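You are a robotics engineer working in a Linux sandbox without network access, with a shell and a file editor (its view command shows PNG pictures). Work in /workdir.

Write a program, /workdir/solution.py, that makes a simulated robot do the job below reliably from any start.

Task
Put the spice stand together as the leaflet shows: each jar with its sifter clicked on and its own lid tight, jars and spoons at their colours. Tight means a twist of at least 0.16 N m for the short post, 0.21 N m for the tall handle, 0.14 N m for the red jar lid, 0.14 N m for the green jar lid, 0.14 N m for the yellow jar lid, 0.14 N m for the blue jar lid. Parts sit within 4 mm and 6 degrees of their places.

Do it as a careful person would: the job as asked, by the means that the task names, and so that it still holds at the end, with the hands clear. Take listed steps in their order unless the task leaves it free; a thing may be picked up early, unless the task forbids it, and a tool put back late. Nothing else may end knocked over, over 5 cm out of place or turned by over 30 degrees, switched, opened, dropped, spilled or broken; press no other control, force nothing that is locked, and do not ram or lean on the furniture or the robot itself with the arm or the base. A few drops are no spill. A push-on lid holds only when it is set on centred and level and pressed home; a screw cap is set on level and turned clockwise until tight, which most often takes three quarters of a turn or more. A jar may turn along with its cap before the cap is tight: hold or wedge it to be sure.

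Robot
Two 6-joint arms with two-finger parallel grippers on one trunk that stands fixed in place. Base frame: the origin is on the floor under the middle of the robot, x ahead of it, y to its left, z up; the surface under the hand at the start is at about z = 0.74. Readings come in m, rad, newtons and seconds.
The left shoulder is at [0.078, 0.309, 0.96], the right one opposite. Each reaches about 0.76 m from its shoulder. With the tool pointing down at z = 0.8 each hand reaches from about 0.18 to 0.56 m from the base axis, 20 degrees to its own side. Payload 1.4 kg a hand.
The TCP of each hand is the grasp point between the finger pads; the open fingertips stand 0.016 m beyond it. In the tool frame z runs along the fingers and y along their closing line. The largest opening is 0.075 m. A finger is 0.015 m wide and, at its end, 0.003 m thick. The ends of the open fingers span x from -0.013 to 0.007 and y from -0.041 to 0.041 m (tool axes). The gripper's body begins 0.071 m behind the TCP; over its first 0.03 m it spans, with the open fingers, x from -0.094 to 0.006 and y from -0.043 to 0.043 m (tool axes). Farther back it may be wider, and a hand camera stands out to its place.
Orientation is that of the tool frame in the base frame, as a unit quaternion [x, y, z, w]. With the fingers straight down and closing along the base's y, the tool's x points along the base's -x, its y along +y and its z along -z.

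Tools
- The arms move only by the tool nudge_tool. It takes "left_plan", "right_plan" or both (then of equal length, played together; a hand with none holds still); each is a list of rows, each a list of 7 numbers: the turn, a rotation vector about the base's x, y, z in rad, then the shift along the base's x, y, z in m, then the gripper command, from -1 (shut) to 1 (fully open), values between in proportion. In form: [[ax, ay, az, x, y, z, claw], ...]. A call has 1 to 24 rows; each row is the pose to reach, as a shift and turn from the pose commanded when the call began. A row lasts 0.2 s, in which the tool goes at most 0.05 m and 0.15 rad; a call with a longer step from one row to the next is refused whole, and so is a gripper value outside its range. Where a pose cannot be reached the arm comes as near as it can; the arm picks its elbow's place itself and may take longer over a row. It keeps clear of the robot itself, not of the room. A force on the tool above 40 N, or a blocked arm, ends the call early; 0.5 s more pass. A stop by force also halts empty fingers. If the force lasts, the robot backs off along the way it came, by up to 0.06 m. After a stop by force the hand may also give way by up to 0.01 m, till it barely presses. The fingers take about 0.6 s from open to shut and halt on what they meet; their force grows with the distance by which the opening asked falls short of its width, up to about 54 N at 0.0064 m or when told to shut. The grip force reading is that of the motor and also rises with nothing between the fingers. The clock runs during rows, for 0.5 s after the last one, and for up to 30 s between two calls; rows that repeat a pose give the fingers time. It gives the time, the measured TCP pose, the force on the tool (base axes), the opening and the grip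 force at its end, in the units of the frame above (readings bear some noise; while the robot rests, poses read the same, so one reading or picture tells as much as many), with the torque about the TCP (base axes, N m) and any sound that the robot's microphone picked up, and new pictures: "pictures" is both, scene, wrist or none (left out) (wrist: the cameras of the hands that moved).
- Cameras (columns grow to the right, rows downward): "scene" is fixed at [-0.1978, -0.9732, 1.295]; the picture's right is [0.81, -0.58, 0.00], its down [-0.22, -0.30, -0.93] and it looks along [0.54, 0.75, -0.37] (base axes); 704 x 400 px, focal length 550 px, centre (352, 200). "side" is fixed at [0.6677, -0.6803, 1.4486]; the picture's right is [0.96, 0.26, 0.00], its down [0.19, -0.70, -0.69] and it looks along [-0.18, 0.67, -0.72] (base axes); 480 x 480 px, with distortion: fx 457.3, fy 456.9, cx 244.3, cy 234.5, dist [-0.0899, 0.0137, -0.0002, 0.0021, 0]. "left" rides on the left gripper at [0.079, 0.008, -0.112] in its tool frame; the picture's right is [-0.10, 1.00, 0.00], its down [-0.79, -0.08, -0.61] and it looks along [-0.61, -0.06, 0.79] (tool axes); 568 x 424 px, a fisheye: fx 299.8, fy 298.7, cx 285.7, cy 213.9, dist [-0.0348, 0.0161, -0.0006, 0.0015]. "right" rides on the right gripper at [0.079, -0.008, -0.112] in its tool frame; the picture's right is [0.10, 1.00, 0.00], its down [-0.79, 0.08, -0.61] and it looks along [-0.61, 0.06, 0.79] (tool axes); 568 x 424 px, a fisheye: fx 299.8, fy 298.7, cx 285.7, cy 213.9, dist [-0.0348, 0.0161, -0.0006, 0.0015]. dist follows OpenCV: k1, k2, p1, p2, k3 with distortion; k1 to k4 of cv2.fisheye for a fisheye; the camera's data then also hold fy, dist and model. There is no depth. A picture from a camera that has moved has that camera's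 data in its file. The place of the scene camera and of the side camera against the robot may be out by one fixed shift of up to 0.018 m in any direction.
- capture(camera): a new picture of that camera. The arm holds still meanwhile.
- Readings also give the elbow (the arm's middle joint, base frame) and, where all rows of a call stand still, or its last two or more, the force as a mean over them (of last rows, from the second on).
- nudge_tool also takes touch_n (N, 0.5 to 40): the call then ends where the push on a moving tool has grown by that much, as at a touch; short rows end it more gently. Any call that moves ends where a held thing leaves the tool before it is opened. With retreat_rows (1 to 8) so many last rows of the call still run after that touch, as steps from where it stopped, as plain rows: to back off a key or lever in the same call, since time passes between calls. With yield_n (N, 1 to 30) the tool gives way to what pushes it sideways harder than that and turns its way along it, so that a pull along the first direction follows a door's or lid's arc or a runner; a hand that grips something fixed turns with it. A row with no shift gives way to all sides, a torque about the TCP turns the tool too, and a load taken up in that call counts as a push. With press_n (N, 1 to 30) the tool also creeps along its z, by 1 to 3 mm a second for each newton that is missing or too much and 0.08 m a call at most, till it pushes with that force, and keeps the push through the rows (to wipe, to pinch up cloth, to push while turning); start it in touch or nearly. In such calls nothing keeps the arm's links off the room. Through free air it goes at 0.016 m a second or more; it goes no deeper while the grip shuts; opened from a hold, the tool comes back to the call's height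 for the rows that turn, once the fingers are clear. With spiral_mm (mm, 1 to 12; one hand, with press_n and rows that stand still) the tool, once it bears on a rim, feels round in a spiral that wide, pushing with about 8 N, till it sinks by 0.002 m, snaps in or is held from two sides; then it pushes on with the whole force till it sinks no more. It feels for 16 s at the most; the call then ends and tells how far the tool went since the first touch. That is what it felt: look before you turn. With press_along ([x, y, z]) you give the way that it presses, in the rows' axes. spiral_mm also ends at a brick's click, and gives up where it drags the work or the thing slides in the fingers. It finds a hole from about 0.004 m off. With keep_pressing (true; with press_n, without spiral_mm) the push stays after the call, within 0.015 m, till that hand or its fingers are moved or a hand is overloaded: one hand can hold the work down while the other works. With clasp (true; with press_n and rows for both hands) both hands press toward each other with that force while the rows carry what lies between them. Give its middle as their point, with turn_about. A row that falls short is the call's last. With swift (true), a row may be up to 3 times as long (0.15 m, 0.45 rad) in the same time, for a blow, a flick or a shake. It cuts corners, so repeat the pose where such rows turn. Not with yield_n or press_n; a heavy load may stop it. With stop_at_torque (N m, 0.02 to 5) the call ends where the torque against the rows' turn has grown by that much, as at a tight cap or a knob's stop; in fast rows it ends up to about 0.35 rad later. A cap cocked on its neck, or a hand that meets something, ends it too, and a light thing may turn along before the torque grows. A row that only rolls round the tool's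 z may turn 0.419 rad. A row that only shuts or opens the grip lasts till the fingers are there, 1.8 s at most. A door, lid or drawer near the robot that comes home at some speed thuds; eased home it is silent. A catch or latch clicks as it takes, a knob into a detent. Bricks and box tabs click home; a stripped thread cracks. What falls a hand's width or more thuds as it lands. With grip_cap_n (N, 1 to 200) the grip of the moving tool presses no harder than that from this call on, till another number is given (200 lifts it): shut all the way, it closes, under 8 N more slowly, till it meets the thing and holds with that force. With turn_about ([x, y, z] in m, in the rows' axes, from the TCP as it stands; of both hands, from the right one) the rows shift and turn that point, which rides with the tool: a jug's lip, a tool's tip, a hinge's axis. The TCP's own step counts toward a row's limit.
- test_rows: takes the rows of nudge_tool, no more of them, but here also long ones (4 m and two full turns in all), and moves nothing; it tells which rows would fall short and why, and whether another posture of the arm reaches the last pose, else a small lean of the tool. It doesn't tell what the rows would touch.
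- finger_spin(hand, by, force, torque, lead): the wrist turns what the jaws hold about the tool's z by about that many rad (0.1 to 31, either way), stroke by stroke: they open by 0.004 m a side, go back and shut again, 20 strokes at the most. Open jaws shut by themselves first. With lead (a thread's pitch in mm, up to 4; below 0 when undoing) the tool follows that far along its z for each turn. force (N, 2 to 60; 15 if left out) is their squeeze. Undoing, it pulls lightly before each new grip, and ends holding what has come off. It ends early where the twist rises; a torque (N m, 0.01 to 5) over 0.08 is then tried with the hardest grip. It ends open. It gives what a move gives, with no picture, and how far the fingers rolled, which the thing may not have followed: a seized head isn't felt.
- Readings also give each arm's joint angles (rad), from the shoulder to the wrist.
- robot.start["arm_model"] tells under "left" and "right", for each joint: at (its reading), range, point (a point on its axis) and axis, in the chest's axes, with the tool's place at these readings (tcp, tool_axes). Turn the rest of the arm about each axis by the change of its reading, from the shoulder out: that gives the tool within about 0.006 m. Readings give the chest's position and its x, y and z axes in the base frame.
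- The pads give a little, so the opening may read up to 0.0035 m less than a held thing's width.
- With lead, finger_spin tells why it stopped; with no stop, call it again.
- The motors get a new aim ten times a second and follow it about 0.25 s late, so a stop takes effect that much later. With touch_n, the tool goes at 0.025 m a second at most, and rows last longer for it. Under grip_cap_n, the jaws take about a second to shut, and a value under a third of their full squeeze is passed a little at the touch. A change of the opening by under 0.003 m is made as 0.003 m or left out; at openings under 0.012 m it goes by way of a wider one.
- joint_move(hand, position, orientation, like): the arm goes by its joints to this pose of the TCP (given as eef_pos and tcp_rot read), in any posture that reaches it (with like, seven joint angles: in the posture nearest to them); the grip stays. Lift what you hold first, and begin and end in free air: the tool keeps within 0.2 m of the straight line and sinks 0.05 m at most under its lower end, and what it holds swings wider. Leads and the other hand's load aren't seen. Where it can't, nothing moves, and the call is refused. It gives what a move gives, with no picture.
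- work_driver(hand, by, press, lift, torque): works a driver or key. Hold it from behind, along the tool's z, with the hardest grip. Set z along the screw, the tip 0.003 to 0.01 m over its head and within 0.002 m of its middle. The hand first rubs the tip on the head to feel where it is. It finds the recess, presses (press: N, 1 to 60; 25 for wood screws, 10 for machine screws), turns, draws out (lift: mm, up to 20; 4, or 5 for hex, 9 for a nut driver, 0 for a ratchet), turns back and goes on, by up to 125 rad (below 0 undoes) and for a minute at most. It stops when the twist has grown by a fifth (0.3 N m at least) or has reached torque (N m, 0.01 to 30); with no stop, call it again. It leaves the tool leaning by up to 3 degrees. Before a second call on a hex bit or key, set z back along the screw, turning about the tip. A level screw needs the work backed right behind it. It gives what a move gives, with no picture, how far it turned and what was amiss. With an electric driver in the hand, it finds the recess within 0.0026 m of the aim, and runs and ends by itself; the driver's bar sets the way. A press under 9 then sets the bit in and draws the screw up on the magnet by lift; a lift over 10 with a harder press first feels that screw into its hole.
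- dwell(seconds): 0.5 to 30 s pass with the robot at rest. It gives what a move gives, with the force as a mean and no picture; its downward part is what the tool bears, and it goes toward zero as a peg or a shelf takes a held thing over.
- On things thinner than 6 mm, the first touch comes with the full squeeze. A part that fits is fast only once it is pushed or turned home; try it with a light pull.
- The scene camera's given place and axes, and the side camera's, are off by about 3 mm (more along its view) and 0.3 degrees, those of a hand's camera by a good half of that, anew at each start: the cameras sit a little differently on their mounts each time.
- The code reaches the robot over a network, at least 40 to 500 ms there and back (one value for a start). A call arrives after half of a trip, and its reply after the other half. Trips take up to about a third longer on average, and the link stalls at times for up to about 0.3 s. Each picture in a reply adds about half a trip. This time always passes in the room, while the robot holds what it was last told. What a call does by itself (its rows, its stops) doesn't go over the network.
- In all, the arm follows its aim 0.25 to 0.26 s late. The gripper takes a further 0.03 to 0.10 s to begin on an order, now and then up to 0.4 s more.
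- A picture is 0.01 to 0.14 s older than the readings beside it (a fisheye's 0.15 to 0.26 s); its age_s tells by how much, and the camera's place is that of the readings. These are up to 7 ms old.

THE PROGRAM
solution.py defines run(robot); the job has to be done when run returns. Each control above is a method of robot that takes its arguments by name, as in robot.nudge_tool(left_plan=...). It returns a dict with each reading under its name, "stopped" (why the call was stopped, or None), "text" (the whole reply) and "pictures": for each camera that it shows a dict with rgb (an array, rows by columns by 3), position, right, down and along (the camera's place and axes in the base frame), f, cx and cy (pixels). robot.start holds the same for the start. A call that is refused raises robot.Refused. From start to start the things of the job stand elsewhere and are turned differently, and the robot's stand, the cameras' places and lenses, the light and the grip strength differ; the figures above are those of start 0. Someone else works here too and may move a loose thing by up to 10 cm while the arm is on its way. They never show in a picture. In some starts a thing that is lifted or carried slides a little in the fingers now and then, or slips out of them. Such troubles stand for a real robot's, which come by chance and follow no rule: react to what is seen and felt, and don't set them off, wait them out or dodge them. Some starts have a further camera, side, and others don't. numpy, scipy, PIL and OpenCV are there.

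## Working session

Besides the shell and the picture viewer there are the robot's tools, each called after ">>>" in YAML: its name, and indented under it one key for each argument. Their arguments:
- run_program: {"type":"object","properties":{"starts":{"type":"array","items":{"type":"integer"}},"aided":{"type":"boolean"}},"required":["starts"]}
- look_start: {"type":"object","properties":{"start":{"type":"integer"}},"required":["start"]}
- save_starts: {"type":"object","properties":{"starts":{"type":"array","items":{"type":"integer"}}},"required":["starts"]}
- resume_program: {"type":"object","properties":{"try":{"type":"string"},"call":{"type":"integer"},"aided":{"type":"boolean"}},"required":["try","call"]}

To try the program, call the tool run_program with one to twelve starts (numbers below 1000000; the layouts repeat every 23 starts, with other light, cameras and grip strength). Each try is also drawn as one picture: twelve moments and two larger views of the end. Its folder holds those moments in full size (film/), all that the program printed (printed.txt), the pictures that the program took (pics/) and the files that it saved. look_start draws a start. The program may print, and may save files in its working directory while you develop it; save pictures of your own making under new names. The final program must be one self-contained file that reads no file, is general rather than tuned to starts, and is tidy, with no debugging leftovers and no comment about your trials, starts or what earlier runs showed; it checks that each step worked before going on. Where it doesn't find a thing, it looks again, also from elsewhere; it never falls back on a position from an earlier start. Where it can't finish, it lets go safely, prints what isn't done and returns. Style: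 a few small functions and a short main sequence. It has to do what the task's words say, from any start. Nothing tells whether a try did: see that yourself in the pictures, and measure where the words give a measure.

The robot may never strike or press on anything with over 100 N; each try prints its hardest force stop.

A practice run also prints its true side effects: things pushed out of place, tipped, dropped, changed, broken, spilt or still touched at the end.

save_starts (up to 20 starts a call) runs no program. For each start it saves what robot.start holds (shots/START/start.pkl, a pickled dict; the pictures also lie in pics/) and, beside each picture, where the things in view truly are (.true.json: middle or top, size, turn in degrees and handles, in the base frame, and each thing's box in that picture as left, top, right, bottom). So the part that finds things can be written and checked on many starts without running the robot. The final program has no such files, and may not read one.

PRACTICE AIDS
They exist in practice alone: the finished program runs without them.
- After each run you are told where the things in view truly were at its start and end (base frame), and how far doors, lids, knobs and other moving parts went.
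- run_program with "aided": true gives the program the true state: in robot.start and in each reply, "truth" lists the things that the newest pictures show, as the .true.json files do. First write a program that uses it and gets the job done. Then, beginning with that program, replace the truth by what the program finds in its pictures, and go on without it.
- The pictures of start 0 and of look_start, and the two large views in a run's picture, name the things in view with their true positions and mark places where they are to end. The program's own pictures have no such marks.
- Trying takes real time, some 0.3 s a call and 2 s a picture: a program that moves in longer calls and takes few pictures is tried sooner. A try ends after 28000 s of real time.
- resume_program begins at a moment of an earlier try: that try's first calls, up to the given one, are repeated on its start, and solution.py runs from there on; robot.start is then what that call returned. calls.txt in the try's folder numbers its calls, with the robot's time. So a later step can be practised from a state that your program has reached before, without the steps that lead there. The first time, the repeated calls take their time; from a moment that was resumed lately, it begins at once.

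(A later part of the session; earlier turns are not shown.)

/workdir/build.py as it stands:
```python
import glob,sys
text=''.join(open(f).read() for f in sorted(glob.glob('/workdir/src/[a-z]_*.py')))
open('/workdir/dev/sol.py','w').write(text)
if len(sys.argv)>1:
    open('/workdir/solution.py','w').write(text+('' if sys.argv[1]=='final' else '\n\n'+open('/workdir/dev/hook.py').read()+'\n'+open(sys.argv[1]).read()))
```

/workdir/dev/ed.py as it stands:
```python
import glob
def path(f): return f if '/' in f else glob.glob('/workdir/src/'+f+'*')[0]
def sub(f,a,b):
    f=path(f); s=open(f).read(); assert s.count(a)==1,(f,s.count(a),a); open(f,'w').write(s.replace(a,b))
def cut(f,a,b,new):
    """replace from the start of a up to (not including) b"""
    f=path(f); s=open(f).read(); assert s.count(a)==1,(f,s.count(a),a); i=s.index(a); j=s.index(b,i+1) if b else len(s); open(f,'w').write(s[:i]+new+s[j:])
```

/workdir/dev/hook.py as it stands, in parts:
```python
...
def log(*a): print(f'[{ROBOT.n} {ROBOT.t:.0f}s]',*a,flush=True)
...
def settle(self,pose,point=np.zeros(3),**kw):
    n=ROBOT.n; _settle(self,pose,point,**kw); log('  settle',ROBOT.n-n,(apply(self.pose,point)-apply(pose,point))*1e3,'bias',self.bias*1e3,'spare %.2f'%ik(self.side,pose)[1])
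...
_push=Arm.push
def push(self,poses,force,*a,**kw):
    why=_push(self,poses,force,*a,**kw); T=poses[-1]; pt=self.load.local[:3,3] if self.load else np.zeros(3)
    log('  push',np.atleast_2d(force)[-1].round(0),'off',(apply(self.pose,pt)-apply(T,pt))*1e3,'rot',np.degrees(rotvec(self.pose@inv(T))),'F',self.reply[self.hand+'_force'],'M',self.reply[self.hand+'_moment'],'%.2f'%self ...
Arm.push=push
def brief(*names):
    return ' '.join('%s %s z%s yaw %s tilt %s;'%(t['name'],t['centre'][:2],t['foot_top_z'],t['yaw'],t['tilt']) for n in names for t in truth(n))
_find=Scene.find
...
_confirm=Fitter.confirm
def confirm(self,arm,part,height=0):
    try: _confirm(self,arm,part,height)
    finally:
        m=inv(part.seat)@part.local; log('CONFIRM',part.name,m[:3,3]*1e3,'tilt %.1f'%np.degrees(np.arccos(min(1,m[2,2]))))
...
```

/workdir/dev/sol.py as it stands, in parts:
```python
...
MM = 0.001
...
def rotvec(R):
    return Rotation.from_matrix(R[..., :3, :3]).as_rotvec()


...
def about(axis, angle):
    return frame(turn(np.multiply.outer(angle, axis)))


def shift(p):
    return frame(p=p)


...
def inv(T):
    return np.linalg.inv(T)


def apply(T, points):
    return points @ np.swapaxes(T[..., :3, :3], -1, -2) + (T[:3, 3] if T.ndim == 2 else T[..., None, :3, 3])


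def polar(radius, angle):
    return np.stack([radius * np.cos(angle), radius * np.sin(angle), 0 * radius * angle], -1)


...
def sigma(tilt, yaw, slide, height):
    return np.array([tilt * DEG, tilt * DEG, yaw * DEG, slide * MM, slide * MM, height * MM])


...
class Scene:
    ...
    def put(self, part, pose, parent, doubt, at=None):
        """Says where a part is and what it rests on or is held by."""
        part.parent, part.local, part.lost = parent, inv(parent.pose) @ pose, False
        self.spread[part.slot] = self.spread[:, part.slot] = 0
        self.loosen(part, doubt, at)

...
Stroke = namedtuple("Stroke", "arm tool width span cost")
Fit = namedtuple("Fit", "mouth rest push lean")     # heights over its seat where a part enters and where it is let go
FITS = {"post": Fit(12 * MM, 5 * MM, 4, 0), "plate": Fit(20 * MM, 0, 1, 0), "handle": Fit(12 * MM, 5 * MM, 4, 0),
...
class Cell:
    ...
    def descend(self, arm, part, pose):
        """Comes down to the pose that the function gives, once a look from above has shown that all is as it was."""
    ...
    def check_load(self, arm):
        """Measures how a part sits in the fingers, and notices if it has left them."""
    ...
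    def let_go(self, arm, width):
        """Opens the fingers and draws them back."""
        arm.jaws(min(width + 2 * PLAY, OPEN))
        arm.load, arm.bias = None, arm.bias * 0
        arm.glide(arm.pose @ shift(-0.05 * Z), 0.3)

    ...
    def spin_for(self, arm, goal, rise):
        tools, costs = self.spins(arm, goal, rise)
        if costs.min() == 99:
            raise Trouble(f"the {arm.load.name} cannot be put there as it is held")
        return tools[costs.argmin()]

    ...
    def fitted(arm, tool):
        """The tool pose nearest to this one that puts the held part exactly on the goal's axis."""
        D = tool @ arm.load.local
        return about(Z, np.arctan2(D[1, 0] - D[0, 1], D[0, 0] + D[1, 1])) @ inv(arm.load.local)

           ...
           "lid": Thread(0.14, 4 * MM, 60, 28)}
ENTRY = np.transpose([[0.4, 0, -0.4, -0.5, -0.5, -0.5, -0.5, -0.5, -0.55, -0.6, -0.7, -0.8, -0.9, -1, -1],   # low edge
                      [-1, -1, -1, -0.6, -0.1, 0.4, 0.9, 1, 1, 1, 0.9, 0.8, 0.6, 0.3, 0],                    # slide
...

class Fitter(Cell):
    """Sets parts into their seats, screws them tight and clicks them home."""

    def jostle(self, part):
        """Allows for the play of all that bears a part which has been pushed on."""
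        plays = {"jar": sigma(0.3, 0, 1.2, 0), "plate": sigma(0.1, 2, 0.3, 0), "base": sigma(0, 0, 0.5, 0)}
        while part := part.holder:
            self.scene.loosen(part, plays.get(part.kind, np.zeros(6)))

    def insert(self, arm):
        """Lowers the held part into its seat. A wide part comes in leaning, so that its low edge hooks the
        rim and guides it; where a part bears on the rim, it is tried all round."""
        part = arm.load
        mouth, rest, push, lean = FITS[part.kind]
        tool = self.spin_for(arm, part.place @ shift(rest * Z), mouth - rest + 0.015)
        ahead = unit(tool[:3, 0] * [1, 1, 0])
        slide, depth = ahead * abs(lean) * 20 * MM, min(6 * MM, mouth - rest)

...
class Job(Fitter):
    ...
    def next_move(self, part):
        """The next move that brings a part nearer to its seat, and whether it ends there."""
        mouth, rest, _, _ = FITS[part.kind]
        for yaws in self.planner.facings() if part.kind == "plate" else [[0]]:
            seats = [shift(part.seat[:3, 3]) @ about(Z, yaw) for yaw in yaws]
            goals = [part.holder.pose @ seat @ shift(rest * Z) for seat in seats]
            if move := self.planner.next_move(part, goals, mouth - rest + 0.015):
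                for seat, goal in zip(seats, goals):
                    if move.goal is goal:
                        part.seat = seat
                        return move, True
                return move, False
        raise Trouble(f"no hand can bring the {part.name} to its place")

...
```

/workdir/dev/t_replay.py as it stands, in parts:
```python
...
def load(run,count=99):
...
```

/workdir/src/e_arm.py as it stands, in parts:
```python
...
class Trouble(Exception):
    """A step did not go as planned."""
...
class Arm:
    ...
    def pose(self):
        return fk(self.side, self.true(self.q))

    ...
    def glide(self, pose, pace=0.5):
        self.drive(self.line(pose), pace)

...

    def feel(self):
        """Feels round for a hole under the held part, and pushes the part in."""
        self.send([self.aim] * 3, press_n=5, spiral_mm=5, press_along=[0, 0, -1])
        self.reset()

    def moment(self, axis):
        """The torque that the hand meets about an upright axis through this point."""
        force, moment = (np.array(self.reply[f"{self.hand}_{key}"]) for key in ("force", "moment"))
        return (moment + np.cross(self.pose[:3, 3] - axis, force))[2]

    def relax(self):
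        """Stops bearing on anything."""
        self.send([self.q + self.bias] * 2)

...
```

>>> resume_program:
  try: "029_start9"
  call: 207

```text
start 9: the program ran to its end; ended at 1044 s after 295 calls; force stops 0; side effects: sc post is still touched; picture: runs/032_start9/film.png
truly, at the start (base frame, m): spice stand base middle [0.472, -0.079, 0.754], turned 87.0 degrees; holder plate middle [0.615, 0.13, 0.763], turned -90.0 degrees; paprika spice jar middle [0.321, -0.254, 0.785], turned -111.0 degrees; red measuring spoon middle [0.33, 0.157, 0.746], turned -180.0 degrees; sage spice jar middle [0.319, -0.179, 0.785], turned -107.0 degrees; green measuring spoon middle [0.389, 0.151, 0.746], turned -172.0 degrees; mustard spice jar middle [0.42, -0.241, 0.785], turned -57.0 degrees; yellow measuring spoon middle [0.438, 0.163, 0.745], turned 180.0 degrees; allspice spice jar middle [0.643, -0.191, 0.785], turned -51.0 degrees; blue measuring spoon middle [0.483, 0.139, 0.745], turned -176.0 degrees; short post middle [0.627, -0.086, 0.753], turned 45.0 degrees; tall handle middle [0.668, -0.283, 0.753], turned -73.0 degrees; white sifter middle [0.34, -0.032, 0.744], turned -11.0 degrees; red jar lid middle [0.502, -0.284, 0.75], turned 102.0 degrees; white sifter middle [0.326, 0.059, 0.744], turned 102.0 degrees; green jar lid middle [0.577, -0.288, 0.75], turned 149.0 degrees
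truly, at the end (base frame, m): spice stand base middle [0.47, -0.078, 0.754], turned 87.0 degrees; holder plate middle [0.615, 0.13, 0.763], turned -90.0 degrees; paprika spice jar middle [0.321, -0.254, 0.785], turned -111.0 degrees; red measuring spoon middle [0.33, 0.157, 0.746], turned -180.0 degrees; sage spice jar middle [0.319, -0.179, 0.785], turned -107.0 degrees; green measuring spoon middle [0.389, 0.151, 0.746], turned -172.0 degrees; mustard spice jar middle [0.42, -0.241, 0.785], turned -57.0 degrees; yellow measuring spoon middle [0.438, 0.163, 0.745], turned 180.0 degrees; allspice spice jar middle [0.643, -0.191, 0.785], turned -51.0 degrees; blue measuring spoon middle [0.483, 0.139, 0.745], turned -176.0 degrees; short post middle [0.47, -0.079, 0.805], turned 158.0 degrees; tall handle middle [0.668, -0.283, 0.753], turned -73.0 degrees; white sifter middle [0.34, -0.032, 0.744], turned -11.0 degrees; red jar lid middle [0.502, -0.284, 0.75], turned 102.0 degrees; white sifter middle [0.326, 0.059, 0.744], turned 102.0 degrees; green jar lid middle [0.577, -0.288, 0.75], turned 149.0 degrees
 push [-0. -0. -2.] off [-0.8  0.3 -1. ] rot [ 0.   0.1 -0.3] F [-2.7, -2.5, 1.8] M [-0.02, 0.03, 0.05] 0.05
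[444 901s] LANDED [-2.2 -0.5 11. ]
[445 906s]   push [-0. -0. -2.] off [-2.4 -2.7 -6.1] rot [-0.2  0.6 -0.4] F [1.2, -0.5, -1.6] M [0.1, -0.18, -0.05] -0.05
[445 906s] DITHER 2.5 -1.5 0 [-2.7 -0.3  5.9]
[449 911s]   look post 0.83 moved [ 0.9 -1.   0.9] 1.5deg low:
[454 917s]   settle 5 [ 0.4  0.2 -0.3] bias [ 0.4 -5.9  2.7 -1.   1.7 -2.5] spare 0.38
[455 918s]   push [-0. -0. -2.] off [-0.   0.4 -2.4] rot [ 0.2 -0.1  0.2] F [1.2, 0.3, 2.8] M [-0.09, 0.05, -0.07] -0.07
[455 918s] LANDED [-0.4 -1.3  9.6]
[456 924s]   push [-0. -0. -2.] off [-1.8 -2.4 -5.2] rot [ 0.   0.6 -0.2] F [1.2, -1.3, -1.2] M [0.07, -0.06, 0.01] 0.01
[456 924s] DITHER 2.5 0 -1.5 [-1.1 -1.2  6.8]
[459 929s]   push [0. 0. 2.] off [ 1.5 -0.9  2.3] rot [-0.1 -0.4  0. ] F [4.4, 3.2, -1.0] M [0.02, 0.06, -0.03] -0.03
[460 930s] UNDO [ 1.1 -1.7 20.3]
[462 934s]   look post 0.93 moved [-0.   1.  -0.1] 1.0deg low:
[463 935s]   settle 1 [-0.1  0.2  0.5] bias [-1.5 -3.1  4.4 -3.2 -0.7 -2. ] spare 0.38
[464 953s]   robot:  the right tool went since the first touch: [0.0003, -0.0005, -0.0001]
[465 954s] SPIRAL 1.5 0 [ 3.5 -0.7 12.5]
[469 959s]   look post 0.83 moved [-0.7  1.5 -0.1] 4.9deg low:
[473 965s]   settle 4 [0.4 0.5 0.8] bias [ 0.6  1.1 -5.7  3.   2.1  0.8] spare 0.37
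[474 984s]   robot:  the right tool went since the first touch: [0.0002, -0.0011, 0.0005]
[475 985s] SPIRAL 0 1.5 [ 1.5  7.8 13. ]
[479 990s]   look post 0.80 moved [-0.2  0.8 -0.1] 3.2deg low:
[484 996s]   settle 5 [-0.4 -0.1  0.4] bias [ 0.9  0.2 -2.2 -0.8  3.   1.2] spare 0.38
[485 1001s]   robot: stopped in row 3 (right hand): it sank and bears again, or is held from two sides; the commanded pose is now the measured one the right tool went since the first touch: [0.0007, -0.0012, -0.0075]
[487 1003s] SPIRAL -1.5 0 [ 0.3 -0.8  5.4]
[490 1008s]   push [0. 0. 2.] off [ 1.4 -0.9  2.1] rot [-0.1 -0.3 -0.3] F [3.8, 3.1, -1.8] M [0.08, 0.07, -0.02] -0.04
[491 1009s] UNDO [ 2.2 -1.7 19.7]
[493 1013s]   look post 0.88 moved [-0.7  1.4  0.7] 2.6deg low:
[496 1016s]   settle 3 [-0.6 -0.1 -0.7] bias [ 1.1 -1.7 -0.7  1.   3.1 -0.2] spare 0.38
[497 1036s]   robot:  the right tool went since the first touch: [0.0003, -0.0005, -0.0032]
[498 1037s] SPIRAL 0 -1.5 [ 2.6 -0.6  2.5]
[501 1042s]   push [0. 0. 2.] off [ 1.8 -0.8  3.4] rot [-0.6 -0.6  0.1] F [4.0, 4.2, -1.4] M [-0.07, 0.01, -0.07] -0.11
[502 1044s] UNDO [ 3.5 -0.5 17.1]
```

```bash
cd /workdir && grep -v "settle\|look\|push" $(ls -d runs/* | tail -1)/printed.txt | cut -c1-130 | head -95
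```

```text
[207 412s] MOVE l post h30 tilt42 pitch50 incl15 -> up [0.48, -0.09] last
[218 429s]   grip 25.4 F 33
[234 456s] LANDED [ 0.9  0.6 11.8]
[235 461s] DITHER 1 1.5 0 [-0.2  0.1  6.2]
[239 468s] UNDO [ 1.1 -0.1 23.3]
[245 476s] LANDED [-0.4  1.8 12.5]
[246 481s] DITHER 1 0 1.5 [-0.6  2.1 13.2]
[247 486s] DITHER 1 0 1.5 [-0.4  3.4 12.9]
[255 496s] LANDED [-1.7 -0.4 12.5]
[256 502s] DITHER 1 -1.5 0 [-2.4  1.2 13.6]
[257 507s] DITHER 1 -1.5 0 [-2.5  3.3 13.8]
[264 515s] LANDED [-0.8 -1.7 12.5]
[265 521s] DITHER 1 0 -1.5 [-0.5 -1.8 12.9]
[266 526s] DITHER 1 0 -1.5 [-0.6 -0.4 12.8]
[276 538s] LANDED [ 0.7 -1.5 12.2]
[277 544s] DITHER 2.5 1.5 0 [-1.   0.7  6. ]
[281 550s] UNDO [ 1.2  1.4 21.8]
[286 557s] LANDED [ 0.2 -0.2 12.2]
[287 562s] DITHER 2.5 0 1.5 [-1.8  1.6 12.6]
[288 568s] DITHER 2.5 0 1.5 [-2.   2.5 12.3]
[298 579s] LANDED [-1.5  0.1 10.4]
[299 585s] DITHER 2.5 -1.5 0 [-2.5  0.9  6.6]
[305 592s] LANDED [-0.5 -1.9 12.1]
[306 598s] DITHER 2.5 0 -1.5 [-0.4 -1.5 12.7]
[307 603s] DITHER 2.5 0 -1.5 [-1.2 -0.7 12.9]
[314 630s]   robot:  the left tool went since the first touch: [0.0013, -0.0001, -0.0014]
[315 631s] SPIRAL 1.5 0 [12.5  3.6 13.8]
[323 660s]   robot:  the left tool went since the first touch: [-0.0004, -0.0001, -0.0009]
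[324 661s] SPIRAL 0 1.5 [ 9.2  9.1 12.9]
[333 692s]   robot:  the left tool went since the first touch: [0.0011, -0.0014, -0.0013]
[334 693s] SPIRAL -1.5 0 [ 9.2  6.7 12.4]
[344 724s]   robot:  the left tool went since the first touch: [0.0007, -0.0012, -0.0013]
[345 725s] SPIRAL 0 -1.5 [13.7  5.  11.7]
[357 744s] MOVE r post h21 tilt-0 pitch0 incl0 -> up [0.47, -0.09] last
[366 762s]   grip 25.7 F 36
[380 784s] LANDED [ 1.3 -0.2 11.6]
[381 789s] DITHER 1 1.5 0 [ 0.3  2.  12.3]
[382 794s] DITHER 1 1.5 0 [ 0.8  1.1 11.9]
[391 805s] LANDED [ 0.  -1.   7.9]
[392 811s] DITHER 1 0 1.5 [-0.7  0.8  8.3]
[403 824s] LANDED [-1.5 -1.4 12.2]
[404 829s] DITHER 1 -1.5 0 [-3.8  2.  13.5]
[405 834s] DITHER 1 -1.5 0 [-3.2  1.  12.7]
[415 846s] LANDED [-0.2 -1.3 10.6]
[416 852s] DITHER 1 0 -1.5 [-0.7 -0.9  6.8]
[424 861s] LANDED [ 1.6  0.1 12. ]
[425 867s] DITHER 2.5 1.5 0 [ 1.   0.7 12.7]
[426 872s] DITHER 2.5 1.5 0 [ 1.9  0.  12. ]
[432 879s] LANDED [-0.7 -0.8  5.5]
[433 885s] DITHER 2.5 0 1.5 [-1.2 -0.5  6.1]
[437 891s] UNDO [-0.1 -0.4 14.9]
[444 901s] LANDED [-2.2 -0.5 11. ]
[445 906s] DITHER 2.5 -1.5 0 [-2.7 -0.3  5.9]
[455 918s] LANDED [-0.4 -1.3  9.6]
[456 924s] DITHER 2.5 0 -1.5 [-1.1 -1.2  6.8]
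[460 930s] UNDO [ 1.1 -1.7 20.3]
[464 953s]   robot:  the right tool went since the first touch: [0.0003, -0.0005, -0.0001]
[465 954s] SPIRAL 1.5 0 [ 3.5 -0.7 12.5]
[474 984s]   robot:  the right tool went since the first touch: [0.0002, -0.0011, 0.0005]
[475 985s] SPIRAL 0 1.5 [ 1.5  7.8 13. ]
[485 1001s]   robot: stopped in row 3 (right hand): it sank and bears again, or is held from two sides; the commanded pose is now 
[487 1003s] SPIRAL -1.5 0 [ 0.3 -0.8  5.4]
[491 1009s] UNDO [ 2.2 -1.7 19.7]
[497 1036s]   robot:  the right tool went since the first touch: [0.0003, -0.0005, -0.0032]
[498 1037s] SPIRAL 0 -1.5 [ 2.6 -0.6  2.5]
[502 1044s] UNDO [ 3.5 -0.5 17.1]
```

```bash
cd /workdir; python3 - <<'E'
import sys; sys.path.insert(0,'dev')
from ed import *
cut('e_','    def feel(self','    def moment','')
cut('f_','Fit = namedtuple','\n\n\n@cache','''Fit = namedtuple("Fit", "mouth rest push")      # heights over its seat where a part enters and where it is let go
FITS = {"post": Fit(12 * MM, 5 * MM, 2), "plate": Fit(20 * MM, 0, 0.5), "handle": Fit(12 * MM, 5 * MM, 2),
        "jar": Fit(48 * MM, 0, 1.5), "sifter": Fit(6 * MM, 1.5 * MM, 1.5), "lid": Fit(18.7 * MM, 5.5 * MM, 1.5),
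        "spoon": Fit(62 * MM, 15 * MM, 0.3)}''')
sub('h_',"mouth, rest, _, _ = FITS","mouth, rest, _ = FITS")
cut('h_','ENTRY = np','\n\n\nclass Fitter','''SUNFLOWER = polar(np.sqrt(np.arange(16)), 2.4 * np.arange(16))''')
cut('h_','    def insert(self','    def confirm','''    def probe(self, arm, over, spacing):
        """Dabs the held part onto its seat at one spot after another, till it goes in. Gives whether it did."""
        part = arm.load
        (rim, rest, push), foot, drift = FITS[part.kind], part.local[:3, 3], np.zeros(3)

        def spot():
            return (inv(part.place) @ part.pose)[:3, 3]

        def bear(spots, shares):
            if arm.push(over(np.array(spots)), np.outer(shares, -push * Z), foot):
                raise Trouble(f"the {part.name} meets something")

        for aside in SUNFLOWER * spacing:
            hop = [aside + drift + (rim + rise * MM) * Z for rise in (2.5, 2.5, 1, -0.5, -2)]
            bear([spot() * [1, 1, 0] + hop[0] * Z, *hop], [0, 0, 0, 0, 0.3, 1])
            drift += 0.3 * (aside - spot()) * [1, 1, 0]
            step = 4 * MM
            while spot()[2] < rim - 1.3 * MM:
                rim, level = spot()[2], spot() * [0.5, 0.5, 0]
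                bear(level + np.outer(np.linspace(rim, max(rim - step, rest - 2 * MM), 4), Z), np.ones(4))
                step = min(2 * step, 12 * MM)
            rim = spot()[2]
            if rim < rest + 2 * MM:
                return True
        return False

    def insert(self, arm):
        """Lowers the held part into its seat, and lets go of it there."""
        part = arm.load
        mouth, rest, _ = FITS[part.kind]
        tool = self.spin_for(arm, part.place @ shift(rest * Z), mouth - rest + 0.015)

        def over(spot):
            return part.place @ shift(spot) @ self.fitted(arm, tool)

        self.descend(arm, part, lambda: over((mouth + 0.015) * Z))
        for spacing in (0.55, 0.7, 0.9, 0.7):
            arm.glide(over((mouth + 5 * MM) * Z), 0.3)
            self.check_load(arm)
            arm.settle(over((mouth + 3 * MM) * Z), part.local[:3, 3], 1.2 * MM)
            entered = self.probe(arm, over, spacing * MM)
            self.jostle(part)
            self.check_load(arm)
            arm.relax()
            if entered and (inv(part.place) @ part.pose)[2, 3] < rest + 3.5 * MM:
                break
        else:
            raise Trouble(f"the {part.name} does not enter its seat")
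        rest *= part.kind != "spoon"
        yaw = about(Z, rotvec(inv(part.place) @ part.pose)[2] * (not part.round))
        self.scene.put(part, part.place @ shift(rest * Z) @ yaw, part.holder, sigma(1.5, 6, 0.8, 1.5))
        part.seated = True
        self.let_go(arm, arm.width)
        self.confirm(arm, part, rest)

''')
cut('dev/hook.py',"    why=_push(self","Arm.push=push",'''    why=_push(self,poses,force,*a,**kw); T=poses[-1]; pt=self.load.local[:3,3] if self.load else np.zeros(3)
    if self.load: log('  push at',(inv(self.load.place)@self.load.pose)[:3,3]*1e3,'F',self.reply[self.hand+'_force'])
    else: log('  push',np.atleast_2d(force)[-1].round(0),'off',(apply(self.pose,pt)-apply(T,pt))*1e3,'rot',np.degrees(rotvec(self.pose@inv(T))),'F',self.reply[self.hand+'_force'],'Mz %.2f'%self.reply[self.hand+'_moment'][2],'axis %.2f'%self.moment(apply(self.pose,a[0] if a else pt)))
    return why
''')
open('dev/hook.py','a').write('''
import builtins,io
_out=[]
def quiet(fn):
    """keeps the log in log.txt, so that the tool's reply stays short"""
    def run(robot):
        f=open('log.txt','w'); old=sys.stdout; sys.stdout=f
        try: fn(robot)
        finally: sys.stdout=old; f.close(); print(*[l[:110] for l in open('log.txt') if 'TROUBLE' in l or 'GAVE' in l or 'END' in l][-12:],sep='')
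    return run
''')
E
python3 build.py
cat > solution.py <<'E'
import sys; sys.path.insert(0,'/workdir/dev')
from hook import *
run=quiet(whole)
E
timeout 300 python3 dev/t_plan.py 9 | cut -c1-600
```

```text
9 [ 0.47 -0.08] r:post h30 t42 p48 (r180/15) | | r:handle h46 t53 p37 i15 (r120/30) | r:blue jar h64 t-55 p55 | (r0/10) (r0/20) (r0/10) (r0/20) | (r90/40) (r60/0) l:yellow lid h12 t-40 p40 (r60/20) (l75/40) | r:red spoon h58 t48 p37 l:blue spoon h58 t-76 p14 r:green spoon h58 t69 p23 i15 r:yellow spoon h58 t69 p24 i15 | 13s
```

```bash
cd /workdir && ls src dev && wc -l src/* && cat solution.py && cat build.py
```

```text
dev:
D0.pkl
D1.pkl
__pycache__
core.py
crop.py
ed.py
exp.py
hook.py
kin.py
logger.py
measure0.py
measure1.py
measure2.py
measure3.py
p1.pkl
sheet.py
sol.py
t_all.py
t_cache.py
t_find.py
t_map.py
t_plan.py
t_replay.py
t_servo.py
t_servo2.py
t_servo3.py
t_servo4.py
t_shade.py
t_shape.py
t_shelf.py
t_shelf2.py
t_spoon.py
t_stand.py
t_top.py
t_wood.py
t_wood2.py
vis0.py

src:
a_geometry.py
b_parts.py
c_vision.py
d_scene.py
e_arm.py
f_plan.py
g_hands.py
h_job.py
  137 src/a_geometry.py
  200 src/b_parts.py
  158 src/c_vision.py
  268 src/d_scene.py
  152 src/e_arm.py
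  317 src/f_plan.py
  235 src/g_hands.py
  278 src/h_job.py
 1745 total
import sys; sys.path.insert(0,'/workdir/dev')
from hook import *
run=quiet(whole)
import glob,sys
text=''.join(open(f).read() for f in sorted(glob.glob('/workdir/src/[a-z]_*.py')))
open('/workdir/dev/sol.py','w').write(text)
if len(sys.argv)>1:
    open('/workdir/solution.py','w').write(text+('' if sys.argv[1]=='final' else '\n\n'+open('/workdir/dev/hook.py').read()+'\n'+open(sys.argv[1]).read()))
```

```bash
cd /workdir && cat src/a_* src/b_* 
```

```text
"""Puts the spice stand together: post, plate, handle, jars, sifters, lids, spoons."""
from collections import namedtuple
from functools import cache

import cv2
import numpy as np
from scipy.spatial import ConvexHull
from scipy.spatial.transform import Rotation

# ---------------------------------------------------------------- geometry

X, Y, Z = np.eye(3)
TABLE = 0.74
MM = 0.001


def norm(v):
    return np.linalg.norm(v, axis=-1)


def unit(v):
    return v / np.maximum(norm(v), 1e-12)[..., None]


def turn(v):
    v = np.asarray(v, float)
    return Rotation.from_rotvec(v.reshape(-1, 3)).as_matrix().reshape(v.shape[:-1] + (3, 3))


def rotvec(R):
    return Rotation.from_matrix(R[..., :3, :3]).as_rotvec()


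def frame(R=np.eye(3), p=np.zeros(3)):
    T = np.zeros(np.broadcast_shapes(np.shape(R)[:-2], np.shape(p)[:-1]) + (4, 4))
    T[..., :3, :3], T[..., :3, 3], T[..., 3, 3] = R, p, 1
    return T


def about(axis, angle):
    return frame(turn(np.multiply.outer(angle, axis)))


def shift(p):
    return frame(p=p)


def twist(v):
    return frame(turn(v[:3]), v[3:6])


def inv(T):
    return np.linalg.inv(T)


def apply(T, points):
    return points @ np.swapaxes(T[..., :3, :3], -1, -2) + (T[:3, 3] if T.ndim == 2 else T[..., None, :3, 3])


def polar(radius, angle):
    return np.stack([radius * np.cos(angle), radius * np.sin(angle), 0 * radius * angle], -1)


def circle(n):
    return np.arange(n) * 2 * np.pi / n


def adjoint(T):
    """Maps a small turn and shift in the frame T to the same motion in the base frame."""
    R = T[:3, :3]
    return np.block([[R, np.zeros((3, 3))], [np.cross(T[:3, 3], R.T).T, R]])


def tool_pose(p, yaw=0.0, pitch=0.0, roll=0.0):
    """The tool at p, leaning by pitch from straight down toward the heading yaw."""
    return shift(p) @ about(Z, yaw) @ about(Y, np.pi - pitch) @ about(Z, roll)


# ---------------------------------------------------------------- kinematics

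LIMITS = np.array([[-2.58, 3.01], [-1.53, 2.05], [0.035, 3.05], [-1.535, 1.535], [0.035, 3.10], [-2.06, 2.06]])


def shoulder(side):
    return np.array([0.06, 0.3 * side, 0.96])


def links(side, q):
    """The frames of the six joints and of the tool, for one or many sets of joint angles."""
    steps = [shift(shoulder(side)) @ about(Z, -side * q[..., 0]),
             shift(0.02 * X) @ about(Y, q[..., 1]),
             shift(0.264 * Z) @ about(Y, q[..., 2] - np.pi / 2),
             shift([0.245, 0, 0.06]) @ about(Y, q[..., 3] - np.pi / 2),
             shift(-0.074 * Z) @ about(X, side * (q[..., 4] - np.pi / 2)),
             about(Z, side * q[..., 5]),
             about(Y, np.pi) @ shift([0.044, 0, 0.1663])]
    for k in range(1, 7):
        steps[k] = steps[k - 1] @ steps[k]
    return steps


def fk(side, q):
    return links(side, q)[-1]


def screws(side, q):
    """The motion (turn, then shift of the base origin) that each joint gives the tool."""
    chain = links(side, q)
    axes = np.array([T[:3, :3] @ axis for T, axis in zip(chain, (-side * Z, Y, Y, Y, side * X, side * Z))])
    return np.hstack([axes, np.cross([T[:3, 3] for T in chain[:6]], axes)]).T


def jacobian(side, q, point):
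    S = screws(side, q)
    return S[3:] + np.cross(S[:3].T, point).T


def ik(side, T):
    """Joint angles for one or many tool poses, and how far (rad) they keep from any limit."""
    x, z = T[..., :3, 0], T[..., :3, 2]
    hub = T[..., :3, 3] - 0.044 * x - 0.1663 * z - shoulder(side)
    heading = np.arctan2(hub[..., 1], hub[..., 0])
    out, across = polar(1, heading), polar(1, heading + np.pi / 2)
    pitch = np.arctan2((z * out).sum(-1), -z[..., 2])
    swing = np.arcsin(np.clip((z * across).sum(-1), -1, 1))
    unrolled = -np.cos(pitch)[..., None] * out - np.sin(pitch)[..., None] * Z
    roll = np.arctan2((np.cross(unrolled, x) * z).sum(-1), (unrolled * x).sum(-1))
    r = norm(hub[..., :2]) - 0.02 - 0.074 * np.sin(pitch)
    h = hub[..., 2] + 0.074 * np.cos(pitch)
    upper, fore, crook = 0.264, np.hypot(0.245, 0.06), np.arctan2(0.06, 0.245)
    stretch = (r * r + h * h - upper ** 2 - fore ** 2) / (2 * upper * fore)
    bend = np.arccos(np.clip(stretch, -1, 1))
    lift = np.arctan2(r, h) - np.arctan2(fore * np.sin(bend), upper + fore * np.cos(bend))
    q = np.stack([-side * heading, lift, bend + crook, np.pi - pitch - lift - bend - crook,
                  np.pi / 2 + side * swing, -side * roll], -1)
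    spare = np.minimum(q - LIMITS[:, 0], LIMITS[:, 1] - q).min(-1)
    return q, np.minimum(spare, np.where(stretch < 1, 0.4 * bend, 1 - stretch))


# ---------------------------------------------------------------- the parts

COLOURS = ("green", "yellow", "blue", "red")
SHADES = COLOURS + ("white", "wood", "lit", "steel")
BASE_TOP, POST_TOP, PLATE_TOP, SOCKET_TOP, JAR_TOP = 16 * MM, 40 * MM, 8 * MM, 22 * MM, 91 * MM
SIFTER_FOOT, LID_FOOT = 85 * MM, 75 * MM
HOLE_RADIUS = 24.5 * MM
HOLES = dict(zip(COLOURS, polar(50 * MM, circle(4) + np.pi / 4)))
SOCKETS = dict(zip(COLOURS, polar(67 * MM, circle(4))))
SPOONS = {"green": (105, 14.5), "yellow": (100, 12), "blue": (96, 9.5), "red": (112, 18)}


def profiles(kind, colour):
    """A part as turned solids: where each stands, and its corners as (radius, height, shade of the next face)."""
    here = np.eye(4)
    if kind == "base":
        return [(here, [(0, 0, None), (81.8, 0, None), (81.8, 16, "white"), (0, 16, None)]),
                (here, [(3.9, 16, "steel"), (3.9, 28, "steel"), (0, 28, None)])]
    if kind == "post":
        return [(here, [(0, 0, "steel"), (4.2, 0, "wood"), (13.4, 0, "wood"), (13.4, 40, "wood"), (0, 40, None)]),
                (here, [(3.9, 40, "steel"), (3.9, 60, "steel"), (0, 60, None)])]
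    if kind == "handle":
        corners = [(4.2, 0), (11, 0), (11, 14), (7.5, 27), (7.3, 65), (15, 77), (15, 91), (11, 97), (0, 97)]
        return [(here, [(0, 0, "steel")] + [(r, z, "wood") for r, z in corners])]
    if kind == "plate":
        solids = [(here, [(0, 0, None), (81.7, 0, "white"), (81.7, 8, "white"), (0, 8, None)])]
        for c in COLOURS:
            solids += [(shift(HOLES[c]), [(31, 8, None), (30, 8, c), (25.3, 8, None), (24.5, 8, None)]),
                       (shift(SOCKETS[c]), [(11, 8, None), (9.7, 8, c), (9.7, 22, c), (0, 22, None)])]
        return solids
    if kind == "jar":
        spice = "lit" if colour == "blue" else colour
        return [(here, [(23, 0, "glass"), (23, 70, "glass"), (18, 78, "glass"), (18, 91, None)]),
                (here, [(23, 19, colour), (23, 25.2, "lit"), (23, 49.9, colour), (23, 60.1, None), (23, 61, None)]),
                (here, [(21.3, 61, spice), (21.3, 68.7, spice), (13.7, 76, spice), (13.7, 80.8, spice), (0, 80.8, None)])]
    if kind == "spoon":
        length, r = SPOONS[colour]
        bowl = [(r * np.sin(a), -r * np.cos(a), colour) for a in np.linspace(0, np.pi / 2, 4)] + [(0, 0, None)]
        return [(here, [(0, 0, colour), (5.25, 0, colour), (5.25, 68, colour), (4, 77, None)]),
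                (shift([4.5 * MM, 0, (length - r) * MM]) @ about(Y, np.pi / 2), bowl)]
    r, h, shade = (18.5, 8.7, "white") if kind == "sifter" else (22.9, 20.6, colour)
    return [(here, [(0, 0, shade), (r, 0, shade), (r, h, shade), (0, h, None)])]


class Shape:
    """The edges that a part can show, and the cylinders that it fills."""

    def __init__(self, kind, colour):
        rims, flanks, rods = [], [], []
        for T, corners in profiles(kind, colour):
            rz = np.array([c[:2] for c in corners], float) * MM
            run = unit(np.diff(rz, axis=0))
            normal = run[:, ::-1] * [1, -1]
            for k, (_, _, shade) in enumerate(corners[:-1]):
                (r0, z0), (r1, z1) = rz[k], rz[k + 1]
                if z1 > z0:
                    rods.append([*apply(T, z0 * Z), *T[:3, 2], z1 - z0, max(r0, r1), min(r0, r1) * (shade != "glass")])
                if shade not in SHADES:
                    continue
                count = int(np.ceil((z1 - z0) / (4 * MM)))
                for r, z in rz[k] + np.outer(np.arange(count) + 0.5, rz[k + 1] - rz[k]) / max(count, 1):
                    flanks += [[*apply(T, z * Z), *T[:3, 2], r, *normal[k], s, SHADES.index(shade)] for s in (1, -1)]
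                for end, other in ((k, k - 1), (k + 1, k + 1)):
                    if rz[end, 0] == 0 or not 0 <= other < len(run):
                        continue
                    inward = run[k] * (k - other)
                    painted = shade not in ("lit", corners[other][2])
                    if painted or inward @ normal[other] < 0:
                        out = polar(1, circle(max(12, int(rz[end, 0] / (0.7 * MM))))) @ T[:3, :3].T
                        P, own, next_to, into = (out * a + T[:3, 2] * b for a, b in
                                                 (rz[end], normal[k], normal[other], inward))
                        rims.append(np.c_[P + T[:3, 3], np.cross(out, T[:3, 2]), into,
                                          np.full(len(out), SHADES.index(shade)), own, next_to,
                                          np.full(len(out), painted)])
        self.rims, self.flanks, self.rods = np.vstack(rims), np.array(flanks), np.array(rods)
        self.skin = np.vstack([apply(T, polar(r * MM, circle(max(6, int(r / 3)))) + z * MM * Z)
                               for T, corners in profiles(kind, colour) for r, z, _ in corners if r])

    def outline(self, eye):
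        """Rows of point, tangent, inward direction and shade for the edges that face this eye."""
        sight = unit(eye - self.rims[:, :3])
        own, other = (sight * self.rims[:, 10:13]).sum(1), (sight * self.rims[:, 13:16]).sum(1)
        rims = self.rims[(own > 0.12) & ((other < 0) | (self.rims[:, 16] > 0)), :10]
        centre, axis = self.flanks[:, :3], self.flanks[:, 3:6]
        r, nr, nz, sign, shade = self.flanks[:, 6:].T[..., None]
        height = ((eye - centre) * axis).sum(1)[:, None]
        toward = eye - centre - height * axis
        cos = (r - nz / nr * height) / np.maximum(norm(toward), 1e-6)[:, None]
        out = unit(toward) * cos + np.cross(axis, unit(toward)) * sign * np.sqrt(np.maximum(1 - cos ** 2, 0))
        flanks = np.c_[centre + r * out, nr * axis - nz * out, -nr * out - nz * axis, shade]
        return np.vstack([rims, flanks[np.abs(cos[:, 0]) < 0.9]])


class Part:
    """One thing of the job. Its frame has z along its axis and the origin at its foot."""

    def __init__(self, kind, colour=None):
        self.kind, self.colour = kind, colour
        self.name = f"{colour} {kind}" if colour else kind
        self.shape = Shape(kind, colour)
        rods = self.shape.rods
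        ends = np.vstack([rods[:, :3], rods[:, :3] + rods[:, 3:6] * rods[:, 6:7]])
        self.height = SPOONS[colour][0] * MM if kind == "spoon" else ends[:, 2].max()
        self.radius = rods[:, 7].max()
        self.reach = norm(self.shape.skin - self.height / 2 * Z).max()
        self.round, self.long = kind not in ("plate", "spoon"), kind in ("post", "handle", "spoon")
        self.parent, self.local, self.slot = None, np.eye(4), None
        self.holder, self.seat = None, None
        self.lost, self.seated, self.done = True, False, False

    @property
    def found(self):
        return not self.lost and getattr(self.parent, "found", True)

    @property
    def pose(self):
        return self.parent.pose @ self.local

    @property
    def middle(self):
        return apply(self.pose, self.height / 2 * Z)

    @property
    def lying(self):
        return self.pose[2, 2] < 0.7

    @property
    def place(self):
        return self.holder.pose @ self.seat

    def spins(self, pose):
        """Whether it is all the same how the part is turned about its axis when it is put there."""
        return self.round or (self.kind == "spoon" and pose[2, 2] > 0.7)

    def rest(self, lying):
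        """Its pose when it rests on a surface with its middle over the origin."""
        if not lying:
            return np.eye(4)
        if self.kind == "spoon":
            length, r = SPOONS[self.colour]
            foot, slope = 5 * MM, (r - 9.5) / (length - r)
        else:
            foot, slope = {"post": (13.5 * MM, 0), "handle": (11 * MM, 0.052)}[self.kind]
        return shift([self.height / 2, 0, foot]) @ about(Y, slope - np.pi / 2)

    def rods(self, pose=None):
        pose = self.pose if pose is None else pose
        rods = self.shape.rods
        return np.c_[apply(pose, rods[:, :3]), rods[:, 3:6] @ pose[:3, :3].T, rods[:, 6:]]

    def distance(self, points):
        """How far the points keep from this part."""
        local = apply(inv(self.pose), points)
        nearest = np.full(points.shape[:-1], np.inf)
        for k, rod in enumerate(self.shape.rods):
            along = (local - rod[:3]) @ rod[3:6]
            side = np.sqrt(np.maximum(((local - rod[:3]) ** 2).sum(-1) - along ** 2, 0)) - rod[7]
            if self.kind == "plate" and k == 0:
                side = np.maximum(side, HOLE_RADIUS - norm(np.abs(local[..., :2]) - HOLES["green"][:2]))
            end = np.abs(along - rod[6] / 2) - rod[6] / 2
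            outside = np.hypot(np.maximum(side, 0), np.maximum(end, 0))
            nearest = np.minimum(nearest, outside + np.minimum(np.maximum(side, end), 0))
        return nearest


# ---------------------------------------------------------------- the hand

def finger_balls():
    """One finger as balls (x, y, z, radius), its pad lying in the plane y = 0."""
    levels, width, thick = (-62, -52, -45, -35, -20, 0, 16), (102, 102, 78, 57, 39, 20, 6), (26, 26, 20, 16, 10, 6, 3)
    balls = []
    for z in (14.5, 11, 6.5, 1, -6, -14, -23, -33, -44, -58):
        r, far = np.interp(z, levels, thick) / 2, np.interp(z, levels, width)
        balls += [(x, r, z, r) for x in np.linspace(6 - r, r - far, 3 if z > 5 else 4 if z > -10 else 5)]
    return np.array(balls) * MM


FINGER = finger_balls()
BODY = np.array([(x, y, -78, 15) for x in (-6, -31, -57, -82) for y in (-31, 0, 31)]
                + [(-44, 0, z, 35) for z in (-108, -140)]) * MM


def hand_balls(side, gap):
    """Fingers, body and, last, the camera on its stick, as balls in the tool frame, for one or many openings."""
    camera = [(x, 8 * side, -122, 7) for x in (0, 14, 28, 42, 56, 70)] + [(87, 9 * side, -122, 19)]
    balls = np.vstack([FINGER, FINGER * [1, -1, 1, 1], BODY, np.array(camera) * MM])
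    travel = np.repeat([0.5, -0.5, 0], [len(FINGER), len(FINGER), len(BODY) + len(camera)])
    return balls + np.multiply.outer(gap, np.outer(travel, [0, 1, 0, 0]))


def arm_balls(side, q, gap):
    """Centres and radii of hand, wrist and forearm, with a margin that grows away from the TCP."""
    chain, hand = links(side, q), hand_balls(side, gap)
    elbow, wrist, knuckle = (chain[k][..., :3, 3] for k in (2, 3, 4))
    limb = np.stack([knuckle, wrist, 0.75 * wrist + 0.25 * elbow, (wrist + elbow) / 2], -2)
    shut = hand_balls(side, 0)
    radii = np.r_[shut[:, 3] + 0.03 * np.maximum(norm(shut[:, :3]) - 0.02, 0), np.full(4, 0.04)]
    return np.concatenate([apply(chain[6], hand[..., :3]), limb], -2), radii
```

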